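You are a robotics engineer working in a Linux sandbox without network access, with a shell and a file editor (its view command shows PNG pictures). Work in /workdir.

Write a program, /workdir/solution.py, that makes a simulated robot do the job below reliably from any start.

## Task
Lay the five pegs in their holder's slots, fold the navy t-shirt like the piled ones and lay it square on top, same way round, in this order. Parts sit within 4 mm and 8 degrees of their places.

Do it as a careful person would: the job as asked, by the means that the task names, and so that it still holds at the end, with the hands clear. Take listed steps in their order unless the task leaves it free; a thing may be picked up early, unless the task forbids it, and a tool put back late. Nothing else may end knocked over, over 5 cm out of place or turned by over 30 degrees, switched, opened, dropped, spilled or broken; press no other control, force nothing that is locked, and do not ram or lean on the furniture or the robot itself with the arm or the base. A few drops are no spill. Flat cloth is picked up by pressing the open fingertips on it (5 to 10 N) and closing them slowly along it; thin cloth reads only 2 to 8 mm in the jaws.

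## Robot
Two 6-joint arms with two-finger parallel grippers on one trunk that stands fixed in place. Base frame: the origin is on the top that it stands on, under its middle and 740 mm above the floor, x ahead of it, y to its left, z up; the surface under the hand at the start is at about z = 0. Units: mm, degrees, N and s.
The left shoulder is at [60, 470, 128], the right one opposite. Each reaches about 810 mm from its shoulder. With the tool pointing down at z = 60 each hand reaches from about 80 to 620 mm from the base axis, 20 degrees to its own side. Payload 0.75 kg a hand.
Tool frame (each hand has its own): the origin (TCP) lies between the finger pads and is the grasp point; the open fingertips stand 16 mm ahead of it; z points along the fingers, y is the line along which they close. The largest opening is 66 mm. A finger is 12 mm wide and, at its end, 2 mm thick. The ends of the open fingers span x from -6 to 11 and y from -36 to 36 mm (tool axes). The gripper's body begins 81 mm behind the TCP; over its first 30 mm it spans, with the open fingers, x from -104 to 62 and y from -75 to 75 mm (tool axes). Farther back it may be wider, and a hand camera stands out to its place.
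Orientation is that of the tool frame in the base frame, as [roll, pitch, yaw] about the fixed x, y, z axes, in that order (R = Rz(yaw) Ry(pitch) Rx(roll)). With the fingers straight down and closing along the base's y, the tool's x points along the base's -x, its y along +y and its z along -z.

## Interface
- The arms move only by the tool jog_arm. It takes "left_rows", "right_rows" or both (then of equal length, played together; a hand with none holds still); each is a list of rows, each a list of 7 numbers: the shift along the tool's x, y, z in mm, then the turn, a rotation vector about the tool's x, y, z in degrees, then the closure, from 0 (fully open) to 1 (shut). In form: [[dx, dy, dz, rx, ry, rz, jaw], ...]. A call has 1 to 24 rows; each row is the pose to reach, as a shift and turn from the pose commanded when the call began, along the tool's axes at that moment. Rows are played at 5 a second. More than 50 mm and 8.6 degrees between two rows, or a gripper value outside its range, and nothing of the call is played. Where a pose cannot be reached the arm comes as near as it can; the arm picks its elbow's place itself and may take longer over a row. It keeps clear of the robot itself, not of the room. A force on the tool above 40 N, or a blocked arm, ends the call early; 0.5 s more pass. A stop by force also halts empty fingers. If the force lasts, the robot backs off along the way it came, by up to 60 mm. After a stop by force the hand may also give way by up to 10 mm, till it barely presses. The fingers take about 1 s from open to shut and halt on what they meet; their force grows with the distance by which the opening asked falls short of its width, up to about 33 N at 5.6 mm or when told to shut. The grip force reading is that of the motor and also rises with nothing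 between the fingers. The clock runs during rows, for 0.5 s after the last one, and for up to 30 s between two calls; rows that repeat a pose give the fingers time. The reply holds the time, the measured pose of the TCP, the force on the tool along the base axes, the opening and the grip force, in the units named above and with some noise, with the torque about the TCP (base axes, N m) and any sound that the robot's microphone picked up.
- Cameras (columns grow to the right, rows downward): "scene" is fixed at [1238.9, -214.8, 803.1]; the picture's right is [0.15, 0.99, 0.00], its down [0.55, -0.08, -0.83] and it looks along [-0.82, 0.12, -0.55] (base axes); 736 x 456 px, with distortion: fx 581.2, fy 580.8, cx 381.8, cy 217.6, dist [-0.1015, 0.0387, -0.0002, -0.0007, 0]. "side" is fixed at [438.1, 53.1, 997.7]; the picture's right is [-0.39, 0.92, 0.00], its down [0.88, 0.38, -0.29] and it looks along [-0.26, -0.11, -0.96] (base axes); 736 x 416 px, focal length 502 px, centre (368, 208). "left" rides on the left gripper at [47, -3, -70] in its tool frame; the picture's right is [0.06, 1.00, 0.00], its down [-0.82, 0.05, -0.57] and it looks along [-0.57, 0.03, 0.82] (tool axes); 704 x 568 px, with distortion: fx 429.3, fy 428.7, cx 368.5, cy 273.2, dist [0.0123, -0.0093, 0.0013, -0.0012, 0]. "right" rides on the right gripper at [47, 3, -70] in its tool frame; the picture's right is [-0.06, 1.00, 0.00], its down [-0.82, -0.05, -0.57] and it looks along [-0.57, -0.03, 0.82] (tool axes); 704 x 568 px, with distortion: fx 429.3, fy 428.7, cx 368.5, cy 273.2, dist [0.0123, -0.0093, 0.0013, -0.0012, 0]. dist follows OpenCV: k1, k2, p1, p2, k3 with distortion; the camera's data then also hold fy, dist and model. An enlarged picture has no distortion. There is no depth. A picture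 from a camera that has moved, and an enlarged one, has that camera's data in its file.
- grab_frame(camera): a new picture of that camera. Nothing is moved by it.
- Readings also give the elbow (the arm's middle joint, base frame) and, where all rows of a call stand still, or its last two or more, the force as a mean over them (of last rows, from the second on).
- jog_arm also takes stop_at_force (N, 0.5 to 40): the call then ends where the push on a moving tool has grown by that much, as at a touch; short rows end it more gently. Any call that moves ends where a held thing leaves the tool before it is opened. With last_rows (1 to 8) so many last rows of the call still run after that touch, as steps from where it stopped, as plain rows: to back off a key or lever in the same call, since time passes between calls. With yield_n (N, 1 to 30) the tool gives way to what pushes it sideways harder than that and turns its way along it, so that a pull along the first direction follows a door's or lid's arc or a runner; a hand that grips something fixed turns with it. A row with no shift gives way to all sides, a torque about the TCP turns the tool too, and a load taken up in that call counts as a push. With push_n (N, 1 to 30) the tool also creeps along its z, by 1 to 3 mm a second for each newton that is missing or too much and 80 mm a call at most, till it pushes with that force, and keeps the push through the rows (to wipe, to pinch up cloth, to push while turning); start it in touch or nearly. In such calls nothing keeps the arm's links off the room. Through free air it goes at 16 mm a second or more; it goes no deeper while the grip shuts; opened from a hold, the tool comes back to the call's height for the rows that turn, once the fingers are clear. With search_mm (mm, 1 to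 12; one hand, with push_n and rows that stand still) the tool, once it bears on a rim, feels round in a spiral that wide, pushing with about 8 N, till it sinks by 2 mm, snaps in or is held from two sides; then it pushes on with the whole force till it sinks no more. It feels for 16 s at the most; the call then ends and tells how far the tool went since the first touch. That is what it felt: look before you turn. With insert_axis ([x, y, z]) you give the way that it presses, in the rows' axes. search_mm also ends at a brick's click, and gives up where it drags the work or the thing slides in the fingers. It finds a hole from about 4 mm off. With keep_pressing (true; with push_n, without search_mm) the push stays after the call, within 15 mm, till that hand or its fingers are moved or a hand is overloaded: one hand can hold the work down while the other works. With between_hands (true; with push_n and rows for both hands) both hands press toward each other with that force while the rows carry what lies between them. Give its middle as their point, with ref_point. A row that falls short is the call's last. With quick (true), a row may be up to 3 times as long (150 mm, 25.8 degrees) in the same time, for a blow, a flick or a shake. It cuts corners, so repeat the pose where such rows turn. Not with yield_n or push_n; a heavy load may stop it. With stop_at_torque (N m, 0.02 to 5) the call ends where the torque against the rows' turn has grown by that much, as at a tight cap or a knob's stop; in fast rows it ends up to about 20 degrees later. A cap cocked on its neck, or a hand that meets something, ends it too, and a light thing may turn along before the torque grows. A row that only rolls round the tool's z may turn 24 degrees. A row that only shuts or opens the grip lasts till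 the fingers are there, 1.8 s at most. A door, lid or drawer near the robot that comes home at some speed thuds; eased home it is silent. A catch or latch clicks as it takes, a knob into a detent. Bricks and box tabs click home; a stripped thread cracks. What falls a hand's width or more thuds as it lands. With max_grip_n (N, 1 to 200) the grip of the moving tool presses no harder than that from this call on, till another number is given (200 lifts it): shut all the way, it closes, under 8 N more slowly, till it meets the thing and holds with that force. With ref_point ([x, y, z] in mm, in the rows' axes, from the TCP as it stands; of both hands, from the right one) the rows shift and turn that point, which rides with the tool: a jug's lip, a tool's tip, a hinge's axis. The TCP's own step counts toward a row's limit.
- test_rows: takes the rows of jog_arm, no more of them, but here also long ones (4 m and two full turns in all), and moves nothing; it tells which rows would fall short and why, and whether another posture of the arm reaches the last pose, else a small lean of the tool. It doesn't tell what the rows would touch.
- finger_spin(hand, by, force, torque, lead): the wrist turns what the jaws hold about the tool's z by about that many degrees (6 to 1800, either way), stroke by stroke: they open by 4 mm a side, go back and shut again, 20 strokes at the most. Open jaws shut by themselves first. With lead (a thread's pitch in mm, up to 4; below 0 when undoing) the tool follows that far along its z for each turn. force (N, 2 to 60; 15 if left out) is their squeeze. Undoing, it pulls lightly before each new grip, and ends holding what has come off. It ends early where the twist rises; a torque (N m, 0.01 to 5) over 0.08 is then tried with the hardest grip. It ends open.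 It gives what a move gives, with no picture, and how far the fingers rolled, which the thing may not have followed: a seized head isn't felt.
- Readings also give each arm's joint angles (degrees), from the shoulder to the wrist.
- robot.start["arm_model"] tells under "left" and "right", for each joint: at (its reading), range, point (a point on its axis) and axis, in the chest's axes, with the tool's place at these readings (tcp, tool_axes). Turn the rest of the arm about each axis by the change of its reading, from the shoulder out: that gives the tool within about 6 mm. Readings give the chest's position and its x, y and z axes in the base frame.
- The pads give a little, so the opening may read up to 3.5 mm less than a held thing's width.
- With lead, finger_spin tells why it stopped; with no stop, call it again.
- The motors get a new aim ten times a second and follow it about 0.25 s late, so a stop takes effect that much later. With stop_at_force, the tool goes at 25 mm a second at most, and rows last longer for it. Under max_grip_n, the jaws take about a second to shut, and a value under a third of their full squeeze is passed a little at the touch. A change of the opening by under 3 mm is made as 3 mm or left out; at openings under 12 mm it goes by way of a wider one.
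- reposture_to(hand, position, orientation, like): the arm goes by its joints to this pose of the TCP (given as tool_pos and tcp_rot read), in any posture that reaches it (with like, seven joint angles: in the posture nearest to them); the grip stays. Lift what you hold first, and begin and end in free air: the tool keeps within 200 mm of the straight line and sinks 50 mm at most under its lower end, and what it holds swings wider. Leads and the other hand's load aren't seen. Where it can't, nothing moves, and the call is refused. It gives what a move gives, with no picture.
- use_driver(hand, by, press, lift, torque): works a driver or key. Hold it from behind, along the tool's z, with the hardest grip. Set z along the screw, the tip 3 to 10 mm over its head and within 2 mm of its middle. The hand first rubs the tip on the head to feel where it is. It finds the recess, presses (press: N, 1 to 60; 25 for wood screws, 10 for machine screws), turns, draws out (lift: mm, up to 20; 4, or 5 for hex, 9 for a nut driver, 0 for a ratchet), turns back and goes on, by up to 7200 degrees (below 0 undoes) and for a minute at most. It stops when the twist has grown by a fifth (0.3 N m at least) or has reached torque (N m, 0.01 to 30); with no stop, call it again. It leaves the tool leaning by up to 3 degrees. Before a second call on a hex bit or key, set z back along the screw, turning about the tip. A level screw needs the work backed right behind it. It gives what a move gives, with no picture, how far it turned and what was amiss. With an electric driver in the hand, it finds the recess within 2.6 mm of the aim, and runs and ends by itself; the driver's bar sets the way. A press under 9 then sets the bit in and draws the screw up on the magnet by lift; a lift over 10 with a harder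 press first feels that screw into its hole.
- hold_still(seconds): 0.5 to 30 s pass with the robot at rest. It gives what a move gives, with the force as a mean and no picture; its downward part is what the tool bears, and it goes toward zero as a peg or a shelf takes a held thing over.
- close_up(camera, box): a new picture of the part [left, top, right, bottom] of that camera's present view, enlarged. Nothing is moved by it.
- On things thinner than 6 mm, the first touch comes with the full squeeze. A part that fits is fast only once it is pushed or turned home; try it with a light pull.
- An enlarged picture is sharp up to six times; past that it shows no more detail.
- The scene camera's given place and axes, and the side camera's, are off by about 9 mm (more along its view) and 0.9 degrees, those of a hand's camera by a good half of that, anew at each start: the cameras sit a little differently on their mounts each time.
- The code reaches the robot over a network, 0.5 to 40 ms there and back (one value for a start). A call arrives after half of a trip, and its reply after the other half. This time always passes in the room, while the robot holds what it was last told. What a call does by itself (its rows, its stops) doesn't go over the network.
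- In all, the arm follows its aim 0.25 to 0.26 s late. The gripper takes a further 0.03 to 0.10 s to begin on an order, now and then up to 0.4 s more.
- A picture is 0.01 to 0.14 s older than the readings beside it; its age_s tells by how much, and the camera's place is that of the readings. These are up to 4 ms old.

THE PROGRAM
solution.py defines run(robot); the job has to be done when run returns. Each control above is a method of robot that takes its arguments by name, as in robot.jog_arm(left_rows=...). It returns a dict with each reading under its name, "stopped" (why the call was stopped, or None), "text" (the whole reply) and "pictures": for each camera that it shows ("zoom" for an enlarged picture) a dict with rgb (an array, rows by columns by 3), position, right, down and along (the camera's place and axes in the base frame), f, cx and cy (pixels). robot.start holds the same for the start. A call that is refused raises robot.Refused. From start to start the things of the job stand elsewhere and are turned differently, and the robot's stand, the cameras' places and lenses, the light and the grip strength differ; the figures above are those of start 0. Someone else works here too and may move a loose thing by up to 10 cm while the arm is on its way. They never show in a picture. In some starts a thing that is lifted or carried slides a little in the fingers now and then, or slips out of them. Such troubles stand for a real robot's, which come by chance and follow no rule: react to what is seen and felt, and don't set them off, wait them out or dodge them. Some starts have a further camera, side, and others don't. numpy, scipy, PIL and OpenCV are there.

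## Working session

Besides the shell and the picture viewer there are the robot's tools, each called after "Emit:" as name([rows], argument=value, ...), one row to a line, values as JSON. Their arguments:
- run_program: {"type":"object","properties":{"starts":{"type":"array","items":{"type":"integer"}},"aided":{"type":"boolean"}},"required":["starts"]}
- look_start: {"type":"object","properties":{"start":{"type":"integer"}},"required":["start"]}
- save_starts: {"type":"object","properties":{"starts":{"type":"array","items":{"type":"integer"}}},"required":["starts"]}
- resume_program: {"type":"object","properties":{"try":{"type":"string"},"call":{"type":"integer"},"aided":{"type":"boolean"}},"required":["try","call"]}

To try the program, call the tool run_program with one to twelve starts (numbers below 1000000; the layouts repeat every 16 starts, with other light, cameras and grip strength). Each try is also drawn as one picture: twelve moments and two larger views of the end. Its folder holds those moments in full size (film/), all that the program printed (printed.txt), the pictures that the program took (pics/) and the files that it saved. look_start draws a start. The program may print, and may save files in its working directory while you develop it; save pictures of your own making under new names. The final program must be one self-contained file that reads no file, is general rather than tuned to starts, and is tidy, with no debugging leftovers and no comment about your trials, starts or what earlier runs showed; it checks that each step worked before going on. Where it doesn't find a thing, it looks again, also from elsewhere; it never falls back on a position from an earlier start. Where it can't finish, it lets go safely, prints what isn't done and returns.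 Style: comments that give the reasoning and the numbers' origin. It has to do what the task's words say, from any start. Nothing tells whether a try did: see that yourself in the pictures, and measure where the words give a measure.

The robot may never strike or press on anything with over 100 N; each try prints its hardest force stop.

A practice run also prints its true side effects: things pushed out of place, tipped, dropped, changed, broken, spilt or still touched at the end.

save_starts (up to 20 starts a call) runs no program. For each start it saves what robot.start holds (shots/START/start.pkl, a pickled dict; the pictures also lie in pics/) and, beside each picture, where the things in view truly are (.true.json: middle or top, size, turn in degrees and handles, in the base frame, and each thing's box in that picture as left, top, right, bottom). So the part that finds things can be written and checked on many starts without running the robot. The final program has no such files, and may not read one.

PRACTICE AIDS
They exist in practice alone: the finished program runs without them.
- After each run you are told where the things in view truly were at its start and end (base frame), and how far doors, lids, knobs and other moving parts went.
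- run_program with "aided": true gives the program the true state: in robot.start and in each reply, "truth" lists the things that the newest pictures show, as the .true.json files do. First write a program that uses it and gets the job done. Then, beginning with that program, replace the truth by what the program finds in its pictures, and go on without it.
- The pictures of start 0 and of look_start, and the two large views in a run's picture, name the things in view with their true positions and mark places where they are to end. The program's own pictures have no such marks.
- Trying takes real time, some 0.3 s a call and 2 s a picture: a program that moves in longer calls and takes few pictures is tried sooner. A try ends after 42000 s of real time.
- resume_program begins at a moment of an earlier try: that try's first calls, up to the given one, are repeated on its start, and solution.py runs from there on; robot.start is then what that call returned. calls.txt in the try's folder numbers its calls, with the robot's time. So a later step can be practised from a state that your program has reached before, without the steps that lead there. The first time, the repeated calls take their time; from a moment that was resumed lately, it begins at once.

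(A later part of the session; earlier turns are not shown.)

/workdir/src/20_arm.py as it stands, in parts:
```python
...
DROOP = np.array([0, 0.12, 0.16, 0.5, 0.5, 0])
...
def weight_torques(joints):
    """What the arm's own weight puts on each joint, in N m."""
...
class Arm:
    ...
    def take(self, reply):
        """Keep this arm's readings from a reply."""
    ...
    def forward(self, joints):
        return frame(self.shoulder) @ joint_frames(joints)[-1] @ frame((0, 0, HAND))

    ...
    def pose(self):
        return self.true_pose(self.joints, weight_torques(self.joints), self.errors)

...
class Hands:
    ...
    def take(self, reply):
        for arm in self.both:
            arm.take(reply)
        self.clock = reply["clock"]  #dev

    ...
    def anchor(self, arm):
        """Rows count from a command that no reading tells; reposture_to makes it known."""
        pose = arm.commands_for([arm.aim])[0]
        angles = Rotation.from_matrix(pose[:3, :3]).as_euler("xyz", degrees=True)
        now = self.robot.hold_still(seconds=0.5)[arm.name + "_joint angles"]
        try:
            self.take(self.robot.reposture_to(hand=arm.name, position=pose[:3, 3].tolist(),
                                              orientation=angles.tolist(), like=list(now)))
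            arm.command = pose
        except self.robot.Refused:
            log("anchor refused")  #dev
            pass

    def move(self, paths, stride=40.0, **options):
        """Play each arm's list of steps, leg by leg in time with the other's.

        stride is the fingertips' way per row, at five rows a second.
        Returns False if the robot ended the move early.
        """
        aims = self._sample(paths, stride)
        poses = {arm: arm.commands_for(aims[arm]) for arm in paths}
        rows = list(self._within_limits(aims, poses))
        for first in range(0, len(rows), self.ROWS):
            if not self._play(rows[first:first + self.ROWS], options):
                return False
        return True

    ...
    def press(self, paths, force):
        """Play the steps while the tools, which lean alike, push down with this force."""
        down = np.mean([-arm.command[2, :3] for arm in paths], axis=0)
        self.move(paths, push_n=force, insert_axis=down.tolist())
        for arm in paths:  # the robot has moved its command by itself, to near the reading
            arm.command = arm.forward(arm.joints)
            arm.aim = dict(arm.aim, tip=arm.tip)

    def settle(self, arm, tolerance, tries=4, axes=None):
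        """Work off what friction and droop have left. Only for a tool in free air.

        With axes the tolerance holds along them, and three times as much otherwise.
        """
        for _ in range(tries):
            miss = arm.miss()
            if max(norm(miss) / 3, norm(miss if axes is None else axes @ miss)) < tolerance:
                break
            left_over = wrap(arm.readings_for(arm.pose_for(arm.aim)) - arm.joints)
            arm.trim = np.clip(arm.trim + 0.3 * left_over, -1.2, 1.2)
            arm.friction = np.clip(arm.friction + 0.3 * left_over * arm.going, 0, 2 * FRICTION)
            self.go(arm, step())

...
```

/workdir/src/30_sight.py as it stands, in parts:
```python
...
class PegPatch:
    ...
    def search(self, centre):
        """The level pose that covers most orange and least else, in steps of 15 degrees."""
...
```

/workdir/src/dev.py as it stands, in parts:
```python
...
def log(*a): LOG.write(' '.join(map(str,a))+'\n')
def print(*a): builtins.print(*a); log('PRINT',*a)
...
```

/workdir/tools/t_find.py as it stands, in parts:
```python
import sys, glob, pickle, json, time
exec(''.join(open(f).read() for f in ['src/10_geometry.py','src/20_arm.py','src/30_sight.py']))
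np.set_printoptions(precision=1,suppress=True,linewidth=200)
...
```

```bash
cd /workdir && cat src/70_slide.py src/60_cloth_sight.py
```

```text
# ------------------------------------------------------------------- sliding

def number(place):
    """A place or a way on the table as x + iy; a product then turns it."""
    return place[..., 0] + 1j * place[..., 1]


def pair(value):
    return np.stack([np.real(value), np.imag(value)], -1)


class Slider:
    """A firm thing that one hand slides elsewhere for a while, and then back to its place.

    The open fingertips push low on one of its sides. It then moves square to that side,
    and follows them along an arc. Its pose is planned as the complex numbers middle and along.
    """

    NAME = HALF = OPENING = None
    GAP = 32.0  # the fingers come down this far from the side
    # A stroke is one of these ways in the thing's own axes, bends (per mm) and lengths.
    WAYS, BENDS, LENGTHS = np.ix_([1, 1j, -1, -1j], np.radians(np.linspace(-0.3, 0.3, 11)),
                                  np.arange(0, 420, 14.0))
    # The feet of the pole and of the arms, as middle and radius.
    FEET = (((0, 0), 45), (SHOULDERS["left"][:2], 110), (SHOULDERS["right"][:2], 110))

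    def __init__(self, cell, arm, table):
        self.cell, self.hands, self.arm, self.table = cell, cell.hands, arm, table
        self.pose = self.home = None
        feet = np.min([np.linalg.norm(Chart.PLACES - middle, axis=-1) - radius
                       for middle, radius in self.FEET], axis=0)
        self.room = np.minimum(feet, Chart.depth(table)) - 10  # what each cell has to spare

    def locate(self):
        raise NotImplementedError

    def postures(self):
        """How the fingers may push, best first: their lean and the height of their tips."""
        raise NotImplementedError

    def corners(self, middle, along):
        """Far left, near left, near right and far right, on the last axis."""
        own = number(self.HALF * [(1, 1), (-1, 1), (-1, -1), (1, -1)])
        return np.expand_dims(middle, -1) + np.multiply.outer(along, own)

    @staticmethod
    def numbers(pose):
        return number(pose[:, 3]), number(pose[:, 0])

    def slide(self, shortfall, cloth=None):
        """Push until shortfall(corners), a distance from what is wanted, is under 12 mm.

        cloth is a mask to keep off; it is given on the way out, and not on the way back.
        Returns the shortfall that is left.
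        """
        for strokes_left in range(9, -1, -1):
            self.locate()
            left = shortfall(self.corners(*self.numbers(self.pose)))
            log("  slide", self.NAME, self.pose[:2, 3], round(yaw_of(self.pose), 1), round(left), truth_of(self))  #dev
            stroke = strokes_left and left > 12 and self.best_stroke(shortfall, cloth)
            if not stroke:
                return left
            if self.home is None:
                self.home = self.pose
            self.push(*stroke)

    def slide_home(self):
        """True if it is well within the 50 mm and 30 degrees that the task allows."""
        if self.home is None:
            return True
        home = self.corners(*self.numbers(self.home))
        self.slide(lambda corners: np.abs(corners - home).mean(-1) - 4)
        off = inverse(self.home) @ self.pose
        return norm(off[:2, 3]) < 38 and abs(yaw_of(off)) < 22

    def strokes(self, middle, along):
        """Where all strokes take it from some poses, with the fingertips' place and way."""
        turns = self.BENDS * self.LENGTHS
        start = np.multiply.outer(along, self.WAYS)
        middle = (np.expand_dims(middle, (-1, -2, -3))
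                  + start * self.LENGTHS * np.sinc(turns / 2 / np.pi) * np.exp(0.5j * turns))
        way = start * np.exp(1j * turns)
        # The table's friction resists a turn at the mean radius, 0.55 of that of the corners.
        offset = self.BENDS * (0.55 * norm(self.HALF)) ** 2
        tip = middle - way * (np.abs(pair(self.WAYS)) @ self.HALF + 1j * offset)
        return middle, way / self.WAYS, tip, way

    def hand_fits(self, tip, way):
        """The hand reaches there, and its camera keeps off the arm's foot and the pole."""
        shoulder, camera = number(self.arm.shoulder), tip - 65 * way
        return ((abs(camera - shoulder) < 570) & (np.minimum(abs(tip), abs(camera)) > 75)
                & (np.minimum(abs(tip - shoulder), abs(camera - shoulder)) > 195))

    def best_stroke(self, shortfall, cloth):
        """The first of the two strokes that do most good, as (way, bend, length) indices."""
        off_cloth = np.full(self.room.shape, 1e3) if cloth is None else -Chart.depth(cloth) - 35

        def spare(middle, along):
            corners = self.corners(middle, along)
            outline = np.linspace(corners, np.roll(corners, 1, -1), 4, endpoint=False)
            return Chart.values(np.minimum(self.room, off_cloth), pair(outline)).min((0, -1))

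        def costs(middle, along, tip, way):
            start = tip - self.GAP * way
            free = (spare(middle, along) >= least) & self.hand_fits(tip, way)
            free &= (self.hand_fits(start, way) & (Chart.values(off_cloth, pair(start)) > 0))[..., :1]
            free = np.logical_and.accumulate(free, -1)
            if cloth is not None:  # on the way out, only what can be undone from the other side
                free &= self.hand_fits(2 * middle - start, -way)
            effort = 8 + self.LENGTHS * (0.05 + 8 * np.abs(self.BENDS))
            return np.where(self.LENGTHS == 0, 0, np.where(free, effort, np.inf))

        # Where the thing stands or has stood in a margin, it may go on doing so.
        least = min(0, *(spare(*self.numbers(pose)) - 2
                         for pose in (self.pose, self.home if cloth is None else self.pose)))
        first = self.strokes(*self.numbers(self.pose))
        total = costs(*first)
        moved = np.isfinite(total) & (self.LENGTHS > 0)
        second = self.strokes(first[0][moved], first[1][moved])
        rest = costs(*second) + np.maximum(shortfall(self.corners(*second[:2])), 0)
        total[moved] += rest.min((1, 2, 3), initial=np.inf)
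        total[..., 0] = shortfall(self.corners(*self.numbers(self.pose)))
        best = np.unravel_index(total.argmin(), total.shape)
        return best if best[2] else None

    def pushing(self, tip, way, roll):
        """The step for the fingertips at a place, leaning the way they push if they can."""
        postures = self.postures()
        for lean, height in (*postures, (0, min(postures)[1])):
            pose = at_height(pair(tip), height), heading(pair(way)) + roll, lean * pair(way)
            if self.arm.reaches(tool_pose(*pose)):
                break
        return step(*pose, self.OPENING)

    def push(self, side, bend, length):
        middle, along, tips, ways = (values[side, bend, :length + 1]
                                     for values in self.strokes(*self.numbers(self.pose)))
        log("  stroke", side, pair(middle[-1]), round(heading(pair(along[-1]))))  #dev
        # The wrist cannot roll a full half turn, so toward its shoulder the hand pushes backward.
        arm = self.arm
        roll = 180 * (np.abs(np.angle(ways / (tips - number(arm.shoulder)), deg=True)).max() > 150)
        start = self.pushing(tips[0] - self.GAP * ways[0], ways[0], roll)
        self.hands.go(arm, self.cell.rise_step(arm, 150), dict(start, tip=start["tip"] + (0, 0, 140)),
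                      step(start["tip"] + (0, 0, 45)), stride=46)
        self.hands.go(arm, start, stop_at_force=20)
        back = 0
        if norm(arm.tip - start["tip"]) < 15:  # or else it has come down on something
            # Too low the fingertips dig into the table, and too high they climb a rounded side.
            # So their height is set with care, and felt again every 70 mm.
            self.hands.settle(arm, 1.3, tries=3, axes=np.eye(3)[2:])
            for part in np.array_split(np.arange(length + 1), length // 5 + 1):
                steps = (self.pushing(tips[index], ways[index], roll) for index in part)
                if not self.hands.go(arm, *steps) or arm.miss()[2] > 4.5:
                    break
            end = part[-1]
            self.pose, back = flat(pair(middle[end]), heading(pair(along[end]))), 25 * ways[end]
        clear = at_height(arm.aim["tip"][:2] - pair(back), arm.aim["tip"][2] + 10)
        self.hands.go(arm, step(clear), step(at_height(clear, 150)))


class Holder(Slider):
    NAME, HALF, OPENING = "holder", HOLDER_SIZE / 2, 54.0

    def __init__(self, cell, table, pose):
        super().__init__(cell, cell.right, table)
        self.pose = pose

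    def postures(self):
        return (12, 8.5), (25, 8.5)

    def locate(self):
        for distance in (200, 300, 380):
            pose_step = vantage(self.arm, self.pose[:2, 3], distance)
            view = self.cell.view_from(self.arm, pose_step or self.cell.rest_step(self.arm))
            found = find_holder(view, self.pose)
            if found:
                turn = wrap(yaw_of(found[0]) - yaw_of(self.pose), 180)
                self.pose = flat(found[0][:2, 3], yaw_of(self.pose) + turn)
                return
        raise Setback("the holder is not to be seen")


class Pile(Slider):
    """Pushed by its lowest shirt, below the middle of that shirt's 21 mm."""

    NAME, HALF, OPENING = "pile", np.array([122, 107.0]), FULL_OPENING
    TOP = 41.0
    SIDE_LOOKS = ((350, 500), (350, 700), (350, 280))

    def __init__(self, cell, table):
        super().__init__(cell, cell.left, table)
        self.cover = None  # the outline that it has with the navy shirt on it

    def postures(self):
        """Leaning by 15 degrees the fingers' edges are upright; by 30 they miss the navy shirt."""
        return ((15, 5.5), (25, 6.5)) if self.cover is None else ((30, 8.5), (22, 7), (15, 5.5))

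    def look(self, places, covered):
        """From over these places: the mask of the pile's top, and the places on its edge."""
        views = []
        for place in places:
            # Seen along its length it fits between the fingers.
            turn = 0 if self.pose is None else wrap(yaw_of(self.pose) - self.arm.bearing(place), 90)
            pose_step = vantage(self.arm, place, 330, turn) or self.cell.rest_step(self.arm)
            views.append(self.cell.view_from(self.arm, pose_step))
        # Its rounded edges show 9 mm below its top; the navy shirt adds 30 mm.
        chart = Chart(views, self.TOP - 9 + 30 * covered)
        top = main_part((chart.grey | chart.navy & covered) & self.table)
        return top, chart.edge(top, chart.wood | chart.navy & (not covered)), chart

    def locate(self):
        """Look from where it was, or from elsewhere, until it is in the middle of a view."""
        covered = self.cover is not None
        for place in ([] if self.pose is None else [self.pose[:2, 3]]) + list(self.SIDE_LOOKS):
            for _ in range(3):
                top, edge, _ = self.look([place], covered)
                if top.sum() * Chart.CELL ** 2 < 6000:  # an eighth of it
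                    break
                middle = Chart.PLACES[top].mean(0)
                if len(edge) > 80 and norm(middle - place) < 70:
                    pose, misses = fit_outline(edge, self.cover if covered else PILE_OUTLINE,
                                               [flat(middle, yaw) for yaw in (-30, 0, 30)])
                    log("  pile", pose[:2, 3], round(yaw_of(pose), 1), np.percentile(misses, [50, 80, 95]))  #dev
                    if np.median(misses) < 12:
                        self.pose = pose
                        return
                place = middle
        raise Setback("the pile is not to be seen")

    def learn_cover(self):
        """Learn its outline with the navy shirt on it. Returns that shirt's edge, in own axes."""
        _, edge, chart = self.look(placed(self.pose, [(-50, 0), (50, 0)]), True)
        navy_edge = chart.edge(chart.shirt, chart.known)
        if min(len(edge), len(navy_edge)) < 80:
            raise Setback("the shirt is not to be seen on the pile")
        self.cover = cv2.convexHull(within(self.pose, edge).astype(np.float32))[:, 0]
        return within(self.pose, navy_edge)
# ------------------------------------------------------------- finding cloth

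def mirrored(half):
    """The polygon that is symmetric about its x axis and has this half."""
    return np.array(half + [(x, -y) for x, y in reversed(half)], float)


# Both as measured in the hand camera. The flat shirt's origin is midway between the corners
# of its neck, with the hem toward -x; the pile's is its middle, with the collar toward -x.
SHIRT_OUTLINE = mirrored([(-11, 20), (0, 56), (-24, 100), (-52, 165), (-113, 263), (-194, 215),
                          (-194, 176), (-483, 175)])
PILE_OUTLINE = mirrored([(112, 94), (0, 102), (-88, 103), (-113, 92)])


def off_outline(places, corners):
    """How far each place lies from the nearest side of a polygon."""
    sides = np.roll(corners, -1, axis=0) - corners
    offsets = places[:, None] - corners
    along = np.clip((offsets * sides).sum(-1) / (sides ** 2).sum(-1), 0, 1)
    return np.linalg.norm(offsets - along[..., None] * sides, axis=-1).min(1)


def fit_outline(edge, corners, guesses):
    """The level pose that lays a polygon on the edge points, and how far off each of them is."""
    def misses(place):
        return off_outline(within(flat(place, place[2]), edge), corners)
    fits = [least_squares(misses, [*guess[:2, 3], yaw_of(guess)], loss="soft_l1", f_scale=3,
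                          x_scale=(1, 1, 0.4), max_nfev=40) for guess in guesses]
    best = min(fits, key=lambda fit: fit.cost)
    return flat(best.x, best.x[2]), best.fun


def bulge(edge, way):
    """How far an outline sticks out beyond the straight line of its side toward a heading."""
    out, along = within(flat((0, 0), way), edge).T
    corners = (along < along.min() + 20) | (along > along.max() - 20)
    side = (out > out.max() - 40) & ~corners
    if side.sum() < 10:
        return np.inf
    return (out - np.polyval(np.polyfit(along[side], out[side], 1), along))[side].max()


def utmost(places, way):
    """The middle of the tip that lies farthest along a heading."""
    along = places @ toward(way)
    nearby = np.linalg.norm(places - places[along.argmax()], axis=1) < 25
    return places[nearby & (along > along.max() - 4)].mean(0)


def neckline(view, collar):
    """By what share the darker half of a shirt's front neckline is darker than its sides.

    The front is cut out some 55 mm deep and 108 wide; the back has no such line.
    """
    shade = blurred(np.log(view.smooth[..., 2]), 0.6 * view.pixels_per_mm(collar[:3, 3]))
    across, darkest = np.linspace(-0.85, 0.85, 34), 0.0
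    for depth, x, y in itertools.product(range(48, 67, 3), range(-10, 11, 2), range(-10, 11, 2)):
        arc = np.column_stack([x - depth * (1 - across ** 2) ** 0.75, y + 54 * across])
        normals = np.gradient(arc, axis=0)[:, ::-1] * (1, -1)
        normals /= np.linalg.norm(normals, axis=1, keepdims=True)
        lines = at_height(arc + np.multiply.outer((-4, 0, 4), normals), 0)
        inside, line, outside = view.sample(shade, carry(collar, lines))
        valley = np.minimum(inside, outside) - line
        darkest = max(darkest, np.median(valley.reshape(2, -1), axis=1).max())
    return darkest


def solid(mask, radius=2):
    """The mask without specks and thin streaks."""
    return cv2.morphologyEx(mask.astype(np.uint8), cv2.MORPH_OPEN, disc(radius)) > 0


def main_part(mask, weights=1.0):
    """The connected part of a mask that weighs most."""
    _, labels = cv2.connectedComponents(solid(mask).astype(np.uint8))
    totals = np.bincount(labels.ravel(), (weights * (labels > 0)).ravel())
    return (labels == totals.argmax()) & (labels > 0)


class Chart:
    """The level z of a plane (the table's unless given), each cell from its best view.

    The best view is the one that looks at the cell most squarely and from nearest.
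    """

    CELL = 2.0
    PLACES = np.stack(np.meshgrid(np.arange(30, 680, CELL), np.arange(-640, 820, CELL),
                                  indexing="ij"), -1)

    def __init__(self, views, z=4.0, plane=np.eye(4)):
        points = carry(plane, at_height(self.PLACES, z))
        best, layers = np.zeros(points.shape[:2]), np.zeros(points.shape[:2] + (4,))
        for view in views:
            rays = points - view.pose[:3, 3]
            merit = ((rays @ plane[:3, 2]) ** 2 / np.linalg.norm(rays, axis=-1) ** 3
                     * (view.sample(view.clear, points) > 0.99))
            shown = np.dstack([view.navy, view.grey, view.wood, np.log(view.smooth[..., 2])])
            layers[merit > best] = view.sample(shown, points)[merit > best]
            best = np.maximum(best, merit)
        self.known = best > 0
        self.navy, self.grey, self.wood = np.moveaxis(layers[..., :3] > 0.5, -1, 0)
        self.shade = layers[..., 3]
        # Deep folds are too dark for any colour, and would cut the shirt in parts. A part
        # that hangs in the air is charted large and far off, and so counts for little.
        self.shirt = main_part(self.navy | ~self.known & ~solid(~self.navy, 5), best)
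        log_chart(self, views, points)  #dev

    @classmethod
    def values(cls, layer, places):
        """A layer's values at some places."""
        cells = (np.asarray(places, float) - cls.PLACES[0, 0]) / cls.CELL
        return map_coordinates(np.asarray(layer, float), np.moveaxis(cells, -1, 0), order=1,
                               mode="nearest")

    @classmethod
    def depth(cls, mask):
        """How far each cell lies inside a mask; below zero outside it."""
        inside, outside = (cv2.distanceTransform(part.astype(np.uint8), cv2.DIST_L2, 5)
                           for part in (mask, ~mask))
        return cls.CELL * np.clip(inside - outside, -1e3, 1e3)

    def edge(self, mask, ground):
        """Places along the mask's outer edge where ground is seen beside it."""
        contours, _ = cv2.findContours(mask.astype(np.uint8), cv2.RETR_EXTERNAL,
                                       cv2.CHAIN_APPROX_NONE)
        columns, rows = np.concatenate([np.zeros((0, 1, 2), int), *contours])[::2, 0].T
        seen = grown(ground & ~grown(mask, 1), 4)[rows, columns]
        return self.PLACES[rows[seen], columns[seen]]

    def table(self):
        """The mask of the table top, from its front and right edges; the others are far off."""
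        wood = solid(self.wood, 5)
        if wood.sum() < 1000:
            raise Setback("the table is not to be seen")
        x, y = np.moveaxis(self.PLACES, -1, 0)
        # Wooden furniture beside the table, and what stands on it, spoil some of the lines.
        front = np.median((x * wood).max(0)[wood.any(0)])
        right = np.percentile((y * wood).min(1)[wood.any(1)], 65)
        # Beyond the right arm's foot, what looks like this table may be the next one.
        return (x < front) & (y > max(right, SHOULDERS["right"][1] - 55))

    def cloth(self):
        """The places that the shirt covers."""
        if self.shirt.sum() < 100:
            raise Setback("the shirt is not to be seen")
        return self.PLACES[self.shirt]

    def grip_near(self, corner, yaw, opening):
        """The place and yaw nearest to a corner that have both fingertips on the cloth."""
        depth = self.depth(self.shirt | ~self.known)
        places = self.cloth()
        best = (np.inf, corner, yaw)
        for turn in range(-20, 21, 10):
            fingertips = placed(flat((0, 0), yaw + turn),
                                list(itertools.product((-5, 5), (-opening / 2, opening / 2))))
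            firm = self.values(depth, places[:, None] + fingertips).min(1) > 5
            costs = np.where(firm, np.linalg.norm(places - corner, axis=1) + abs(turn) / 10, np.inf)
            if costs.min() < best[0]:
                best = (costs.min(), places[costs.argmin()], yaw + turn)
        return best[1:]
```

```bash
cd /workdir && for r in 066_start23 066_start25 066_start26 064_start18 064_start16 064_start17; do echo "== $r"; grep -n -A6 '!!' runs/$r/log.txt | grep -E 't=|--' | cut -c1-210 | head -44; done
```

```text
== 066_start23
756:    t=800.3 w=5729 #481 n=5 l tip=[337.1  87.5   8.1] miss=[ 5.3 -4.5 -1.9] F=[ 0.6 -0.6  3.2] w=14.9 !! stopped in row 5 (left hand): the held thing left the tool; the commanded pose is now the measured on
757:    t=800.3 w=5729 #481 n=5 r tip=[334.  -79.5   7.9] miss=[ 3.9  4.6 -2.1] F=[-0.1  0.2  4. ] w=15.8 !! stopped in row 5 (left hand): the held thing left the tool; the commanded pose is now the measured on
758-    t=801.2 w=5756 #482 n=2 l tip=[339.4  83.5  17.1] miss=[ 2.3 -4.   9. ] F=[-0.2  2.   0.1] w=6.9
759-    t=801.2 w=5756 #482 n=2 r tip=[336.1 -75.7  16.6] miss=[2.1 3.9 8.7] F=[0.5 0.3 0.4] w=5.9
762-    t=806.6 w=5824 #483 n=24 l tip=[232.7 386.4 303.4] miss=[-1.  -1.1  6.5] F=[ 0.8 -2.3  1.1] w=6.6
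763-    t=806.6 w=5824 #483 n=24 r tip=[200.2 212.  315.2] miss=[-3.4 -2.9 18.3] F=[-0.8 -4.5 -3.3] w=5.6
== 066_start25
== 066_start26
714:    t=736.4 w=4095 #468 n=13 l tip=[355.4 428.4  23.6] miss=[15.  34.4 15.1] F=[-0.4 -0.4  2.4] w=65.6 !! stopped in row 13 (left hand): the force on the tool passed its limit at 40 N (the readings are from
715-    t=737.7 w=4097 #469 n=4 l tip=[359.3 455.1 154.4] miss=[0.1 2.  4.4] F=[ 0.8 -0.1 -2.1] w=65.6
716-    t=741.4 w=4100 #470 n=16 l tip=[169.2 315.3 291. ] miss=[ 0.2  2.9 -2.7] F=[ 1.2  0.  -1.8] w=65.6
== 064_start18
621:    t=691.2 w=5425 #399 n=24 l tip=[349.8 455.8  17. ] miss=[ 1.1 77.4  6. ] F=[-0.2 -0.7  1. ] w=65.9 !! stopped in row 21 (left hand): the force on the tool changed by as much as was asked; the commanded 
622-    t=692.8 w=5426 #400 n=5 l tip=[352.5 482.8 151.4] miss=[0.6 2.1 1.4] F=[-0.8 -0.4 -1.8] w=65.9
623-    t=696.5 w=5429 #401 n=16 l tip=[182.7 288.1 293.1] miss=[-0.5  2.8 -0.6] F=[-0.8  1.9 -2.7] w=65.9
== 064_start16
== 064_start17
```

```bash
cd /workdir; sed -n 748,768p runs/066_start23/log.txt | cut -c1-420
```

```text
CHECK [550.2   6.2] 0.4 [ 4.7  6.7  8.3 18.6] TRUE [[548, -32, 3], [536, 59, 6], [443, -31, 23], [434, 13, 22]] [533, 11, 2] 0.28 top 38.0
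==== DONE fetch t 793.4 w 5669
friction [2.7 6.2 3.2 2.  0.7 3.2] [-0.3 -1.6 -0.8  1.2  0.9  0.2]
SAVED fetch1 after call 478
    t=796.9 w=5680 #479 n=11 l tip=[331.2  91.8  14.8] miss=[-0.6 -0.1 -4.2] F=[0.2 0.2 2.4] w=44.9
    t=796.9 w=5680 #479 n=11 r tip=[328.6 -83.6  18.1] miss=[-1.6  0.5 -0.9] F=[0.7 1.2 1.8] w=45.9
    t=797.6 w=5690 #480 n=1 l tip=[331.6  91.1   9.1] miss=[-0.2 -0.8 -0.9] F=[0.8 0.9 5. ] w=44.9
    t=797.6 w=5690 #480 n=1 r tip=[330.2 -83.1  11. ] miss=[0.1 1.1 1. ] F=[0.8 1.4 3.4] w=45.9
    t=800.3 w=5729 #481 n=5 l tip=[337.1  87.5   8.1] miss=[ 5.3 -4.5 -1.9] F=[ 0.6 -0.6  3.2] w=14.9 !! stopped in row 5 (left hand): the held thing left the tool; the commanded pose is now the measured one ['stopped in row 5 (left hand): the held thing left the tool; the commanded pose is now the measured one']
    t=800.3 w=5729 #481 n=5 r tip=[334.  -79.5   7.9] miss=[ 3.9  4.6 -2.1] F=[-0.1  0.2  4. ] w=15.8 !! stopped in row 5 (left hand): the held thing left the tool; the commanded pose is now the measured one ['stopped in row 5 (left hand): the held thing left the tool; the commanded pose is now the measured one']
    t=801.2 w=5756 #482 n=2 l tip=[339.4  83.5  17.1] miss=[ 2.3 -4.   9. ] F=[-0.2  2.   0.1] w=6.9
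    t=801.2 w=5756 #482 n=2 r tip=[336.1 -75.7  16.6] miss=[2.1 3.9 8.7] F=[0.5 0.3 0.4] w=5.9
  pinch [('left', 6.9, array([339.4,  83.5,  17.1]), array([ 7.6, -8.4]), 20), ('right', 5.9, array([336.1, -75.7,  16.6]), array([6. , 8.5]), 20)]
  held dict_values([array([-210.3,   78.7]), array([-214.6,  -80.5])]) 231.2151955831901 175.17722788566346
    t=806.6 w=5824 #483 n=24 l tip=[232.7 386.4 303.4] miss=[-1.  -1.1  6.5] F=[ 0.8 -2.3  1.1] w=6.6
    t=806.6 w=5824 #483 n=24 r tip=[200.2 212.  315.2] miss=[-3.4 -2.9 18.3] F=[-0.8 -4.5 -3.3] w=5.6
    t=807.5 w=5834 #484 n=2 l tip=[232.7 386.5 303.3] miss=[-1.  -1.   6.4] F=[ 1.2 -2.6  2.2] w=6.6
    t=807.5 w=5834 #484 n=2 r tip=[200.3 212.1 315. ] miss=[-3.3 -2.8 18.1] F=[-0.9 -3.8 -3.5] w=5.6
    pic 485 scene
    t=811.6 w=5911 #486 n=17 l tip=[450.9 347.4  81.6] miss=[ 3.  -2.7  6.5] F=[-5.7 -0.7  0.5] w=6.6
    t=811.6 w=5911 #486 n=17 r tip=[418.8 181.1  97.2] miss=[ 1.   3.6 22. ] F=[-1.  -0.4  1.3] w=5.3
```

```bash
cd /workdir && cat tools/pinches.py; sed -n 1,12p runs/066_start25/calls.txt | cut -c1-300; grep -n "push_n" runs/066_start25/calls.txt | cut -c1-200 | tail -20
```

```text
import sys,re,glob,collections
S=collections.defaultdict(list)
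for d in sys.argv[1:]:
  for f in sorted(glob.glob(f'/workdir/runs/{d}*/log.txt')):
    L=open(f).read().split('\n'); kind='?'; seen=set()
    for i,l in enumerate(L):
        for key,k in (('  corner','corner'),('LAID','shoulder'),('  hem corner','hem'),('DONE sides','half'),('DONE fetch','stack')):
            if key in l: kind=k; seen=set()
        if l.startswith('  cuffs dict'): kind='cuff'; seen=set()
        if l.startswith('  pinch'):
            for h,w in re.findall(r"\('(left|right)', ([\d.]+)",l):
                rows=[m for m in L[max(0,i-8):i] if f' {h[0]} tip=' in m][-3:]
                g=[re.search(r't=([\d.]+).*tip=\[([^\]]*)\].*F=\[([^\]]*)\]',m) for m in rows]
                z=[float(m[2].split()[2]) for m in g]; F=float(g[1][3].split()[2]); dt=float(g[1][1])-float(g[0][1])
                S[kind,h,'again' if h in seen else 'first'].append((float(w),z,F,dt)); seen.add(h)
for k in sorted(S):
    v=S[k]; print(k,len(v),'empty',sum(w<.8 for w,*_ in v),'thin',sum(.8<=w<1.8 for w,*_ in v),' '.join(f'{w:.1f}' for w,*_ in v[:40]))
for k in sorted(S):
    if k[0]=='shoulder':
        for w,z,F,dt in S[k]: print(k,w,z,F,round(dt,1))
1 1.1 s hold_still
2 1.9 s reposture_to
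3 2.9 s hold_still
4 3.7 s reposture_to
5 6.1 s jog_arm
6 6.1 s grab_frame
7 10.1 s jog_arm
8 10.1 s grab_frame
9 14.9 s jog_arm
10 14.9 s grab_frame
11 19.6 s jog_arm
12 19.7 s grab_frame
```

```bash
cd /workdir && cat > tools/afterpress.py <<'EOF'
import re,glob,numpy as np
R=[]
pat=re.compile(r"t=([\d.]+) w=\d+ #(\d+) n=(\d+) (\w) tip=\[([^\]]*)\] miss=\[([^\]]*)\] F=\[([^\]]*)\] w=([\d.]+)")
for f in sorted(glob.glob('/workdir/runs/06[2-6]*/log.txt')):
    L=open(f).read().split('\n')
    for i,l in enumerate(L):
        if l.startswith('  pinch'):
            for h,w in re.findall(r"\('(left|right)', ([\d.]+)",l):
                if float(w)<1.5: continue
                before=[pat.search(m) for m in L[max(0,i-8):i] if f' {h[0]} tip=' in m][-3:]
                after=[pat.search(m) for m in L[i:i+12] if f' {h[0]} tip=' in m][:1]
                if not after or len(before)<3: continue
                v=lambda m,k:np.array(m[k].split(),float)
                R.append(np.r_[v(before[1],6),v(before[1],7),v(before[2],6),v(after[0],6),v(after[0],5)-v(before[2],5),h=='left'])
R=np.array(R); print(len(R))
np.set_printoptions(precision=2,suppress=True)
for k,n in enumerate('xyz'):
    A=np.c_[R[:,k],R[:,5],np.ones(len(R)),R[:,-1]]
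    for name,y in(('shut',R[:,6+k]),('after',R[:,9+k])):
        c=np.linalg.lstsq(A,y,rcond=None)[0]; print(n,name,'coef[miss,Fz,1,left]',c,'rms',(A@c-y).std().round(2),'sd x',R[:,k].std().round(2))
EOF
python3 tools/afterpress.py
```

```text
195
x shut coef[miss,Fz,1,left] [-0.1  -0.11  1.24  0.22] rms 1.08 sd x 3.04
x after coef[miss,Fz,1,left] [ 0.03  0.04 -1.1   0.76] rms 2.06 sd x 3.04
y shut coef[miss,Fz,1,left] [-0.09  0.03  0.17 -0.67] rms 1.14 sd x 4.93
y after coef[miss,Fz,1,left] [ 0.02  0.12 -2.04  1.8 ] rms 2.5 sd x 4.93
z shut coef[miss,Fz,1,left] [ 0.01 -0.64  7.23 -0.88] rms 1.92 sd x 4.21
z after coef[miss,Fz,1,left] [-0.08 -1.6   8.05  1.31] rms 8.53 sd x 4.21
```

```bash
cd /workdir && python3 - <<'EOF'
p='src/20_arm.py'
s=open(p).read()
old=s[s.index("        self.move(paths, push_n=force"):s.index("    def settle(")]
new='''        ended = self.move(paths, push_n=force, insert_axis=down.tolist())
        # The robot has moved its command by itself. That lies at the reading where the table
        # bears 7 N of the arm, and by the whole droop above it where the arm hangs free.
        for arm in paths:
            hanging = np.clip(1 - arm.force[2] / 7, 0, 1) if ended else 1
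            arm.command = arm.forward(arm.joints - hanging * DROOP * weight_torques(arm.joints))
            arm.aim = dict(arm.aim, tip=arm.tip)

'''
s=s.replace(old,new)
old=s[s.index("        try:\n            self.take(self.robot.reposture_to"):s.index("    def move(")]
new='''        with contextlib.suppress(self.robot.Refused):
            self.take(self.robot.reposture_to(hand=arm.name, position=pose[:3, 3].tolist(),
                                              orientation=angles.tolist(), like=list(now)))
            arm.command = pose

'''
s=s.replace(old,new)
open(p,'w').write(s)
EOF
sed -n 1,40p src/10_geometry.py; cat tools/build.py tools/lint.py
```

```text
"""Lay five pegs in their holder, fold the navy t-shirt and lay it on the pile.

Lengths are in mm and angles in degrees, in the base frame unless said otherwise.
A pose is a 4 x 4 matrix. The table top is z = 0.
"""
import itertools
from functools import cached_property

import cv2
import numpy as np
from scipy.ndimage import map_coordinates
from scipy.optimize import least_squares
from scipy.spatial.transform import Rotation


class Setback(Exception):
    """A step did not work out. The caller looks again and starts the step anew."""


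# ------------------------------------------------------------------ geometry

def frame(position=(0, 0, 0), turn=(0, 0, 0)):
    """The pose with this origin and this rotation vector."""
    pose = np.eye(4)
    pose[:3, :3] = cv2.Rodrigues(np.radians(np.asarray(turn, float)))[0]
    pose[:3, 3] = position
    return pose


def flat(place, yaw, z=0.0):
    """The pose of a thing that lies level."""
    return frame((place[0], place[1], z), (0, 0, yaw))


def nudged(pose, change):
    """The pose shifted and turned along its own axes (three numbers each)."""
    return pose @ frame(change[:3], change[3:6])


def inverse(pose):
#!/usr/bin/env python3
"""build.py [final | extra files...]: joins src/NN_*.py into solution.py"""
import sys, glob, re
parts=[open(f).read() for f in sorted(glob.glob('/workdir/src/[0-9]*.py'))]
if sys.argv[1:]==['final']:
    text=''.join(l for l in ''.join(parts).splitlines(True) if not l.rstrip().endswith('#dev'))
else:
    text=''.join(parts)+'\n\n'+open('/workdir/src/dev.py').read()+''.join(open(f).read() for f in sys.argv[1:])
compile(text,'solution.py','exec'); open('/workdir/solution.py','w').write(text); print(len(text.splitlines()),'lines')
#!/usr/bin/env python3
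"""duplicate methods, unknown names/attributes, wrong argument counts, unused things, long lines"""
import ast,sys,builtins,collections
src=open('/workdir/solution.py').read(); T=ast.parse(src); defs=collections.defaultdict(list); attrs=set(); names=set(dir(builtins))
for c in ast.walk(T):
    if isinstance(c,ast.ClassDef):
        seen=set()
        for f in c.body:
            if isinstance(f,ast.FunctionDef):
                if f.name in seen: print('DUP',c.name,f.name)
                seen.add(f.name); defs[f.name].append((f,not any(getattr(d,'id','')=='staticmethod' for d in f.decorator_list)))
    if isinstance(c,(ast.FunctionDef,ast.ClassDef)): names.add(c.name); attrs.add(c.name)
    if isinstance(c,ast.Name) and isinstance(c.ctx,ast.Store): names.add(c.id); attrs.add(c.id)
    if isinstance(c,ast.arg): names.add(c.arg)
    if isinstance(c,ast.alias): names.add(c.asname or c.name)
    if isinstance(c,ast.ExceptHandler) and c.name: names.add(c.name)
    if isinstance(c,ast.Attribute) and isinstance(c.ctx,ast.Store): attrs.add(c.attr)
top={f.name:f for f in T.body if isinstance(f,ast.FunctionDef)}
def fits(f,skip,c):
    if any(isinstance(a,ast.Starred) for a in c.args) or any(k.arg is None for k in c.keywords): return True
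    A=[a.arg for a in f.args.args][skip:]; need=A[:len(A)-len(f.args.defaults)]; kw=[k.arg for k in c.keywords]
    return (len(c.args)<=len(A) or f.args.vararg) and all(n in kw for n in need[len(c.args):]) and (f.args.kwarg or all(k in A+[a.arg for a in f.args.kwonlyargs] for k in kw))
used=set()
for c in ast.walk(T):
    if isinstance(c,ast.Name) and isinstance(c.ctx,ast.Load):
        used.add(c.id)
        if c.id not in names: print('NAME',c.id,c.lineno)
    if isinstance(c,ast.Attribute):
        if isinstance(c.ctx,ast.Load): used.add(c.attr)
        b=ast.unparse(c.value)
        if b.split('.')[-1] in('self','cloth','cell','hands','pile','arm','eyes','chart','job','Pile','Chart') and c.attr not in attrs and not c.attr.startswith('__'): print('ATTR',b,c.attr,c.lineno)
    if isinstance(c,ast.Call):
        if isinstance(c.func,ast.Attribute) and c.func.attr in defs and ast.unparse(c.func.value).split('.')[-1] in('self','cloth','cell','hands','pile','arm','eyes','chart','job','holder','view'):
            if not any(fits(f,m,c) for f,m in defs[c.func.attr]): print('ARGS',c.func.attr,c.lineno)
        if isinstance(c.func,ast.Name) and c.func.id in top and not fits(top[c.func.id],0,c): print('ARGS',c.func.id,c.lineno)
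if 'all' in sys.argv:
    for n in [*defs,*top,*[a for a in attrs if a.isupper()]]:
        if n not in used and not n.startswith('__') and n!='run': print('UNUSED',n)
    for i,l in enumerate(src.split('\n')):
        if len(l)>100: print('LONG',i+1,len(l))
```

```bash
cd /workdir && sed -i 's/^import itertools$/import contextlib\nimport itertools/' src/10_geometry.py && python3 tools/build.py final && python3 tools/lint.py all; python3 tools/build.py && python3 tools/lint.py
```

```text
2293 lines
LONG 910 101
LONG 1622 102
LONG 1658 102
LONG 1804 103
LONG 1826 101
LONG 1981 101
LONG 2006 101
LONG 2099 101
LONG 2102 101
LONG 2129 102
LONG 2148 102
LONG 2189 102
LONG 2234 102
2455 lines
```

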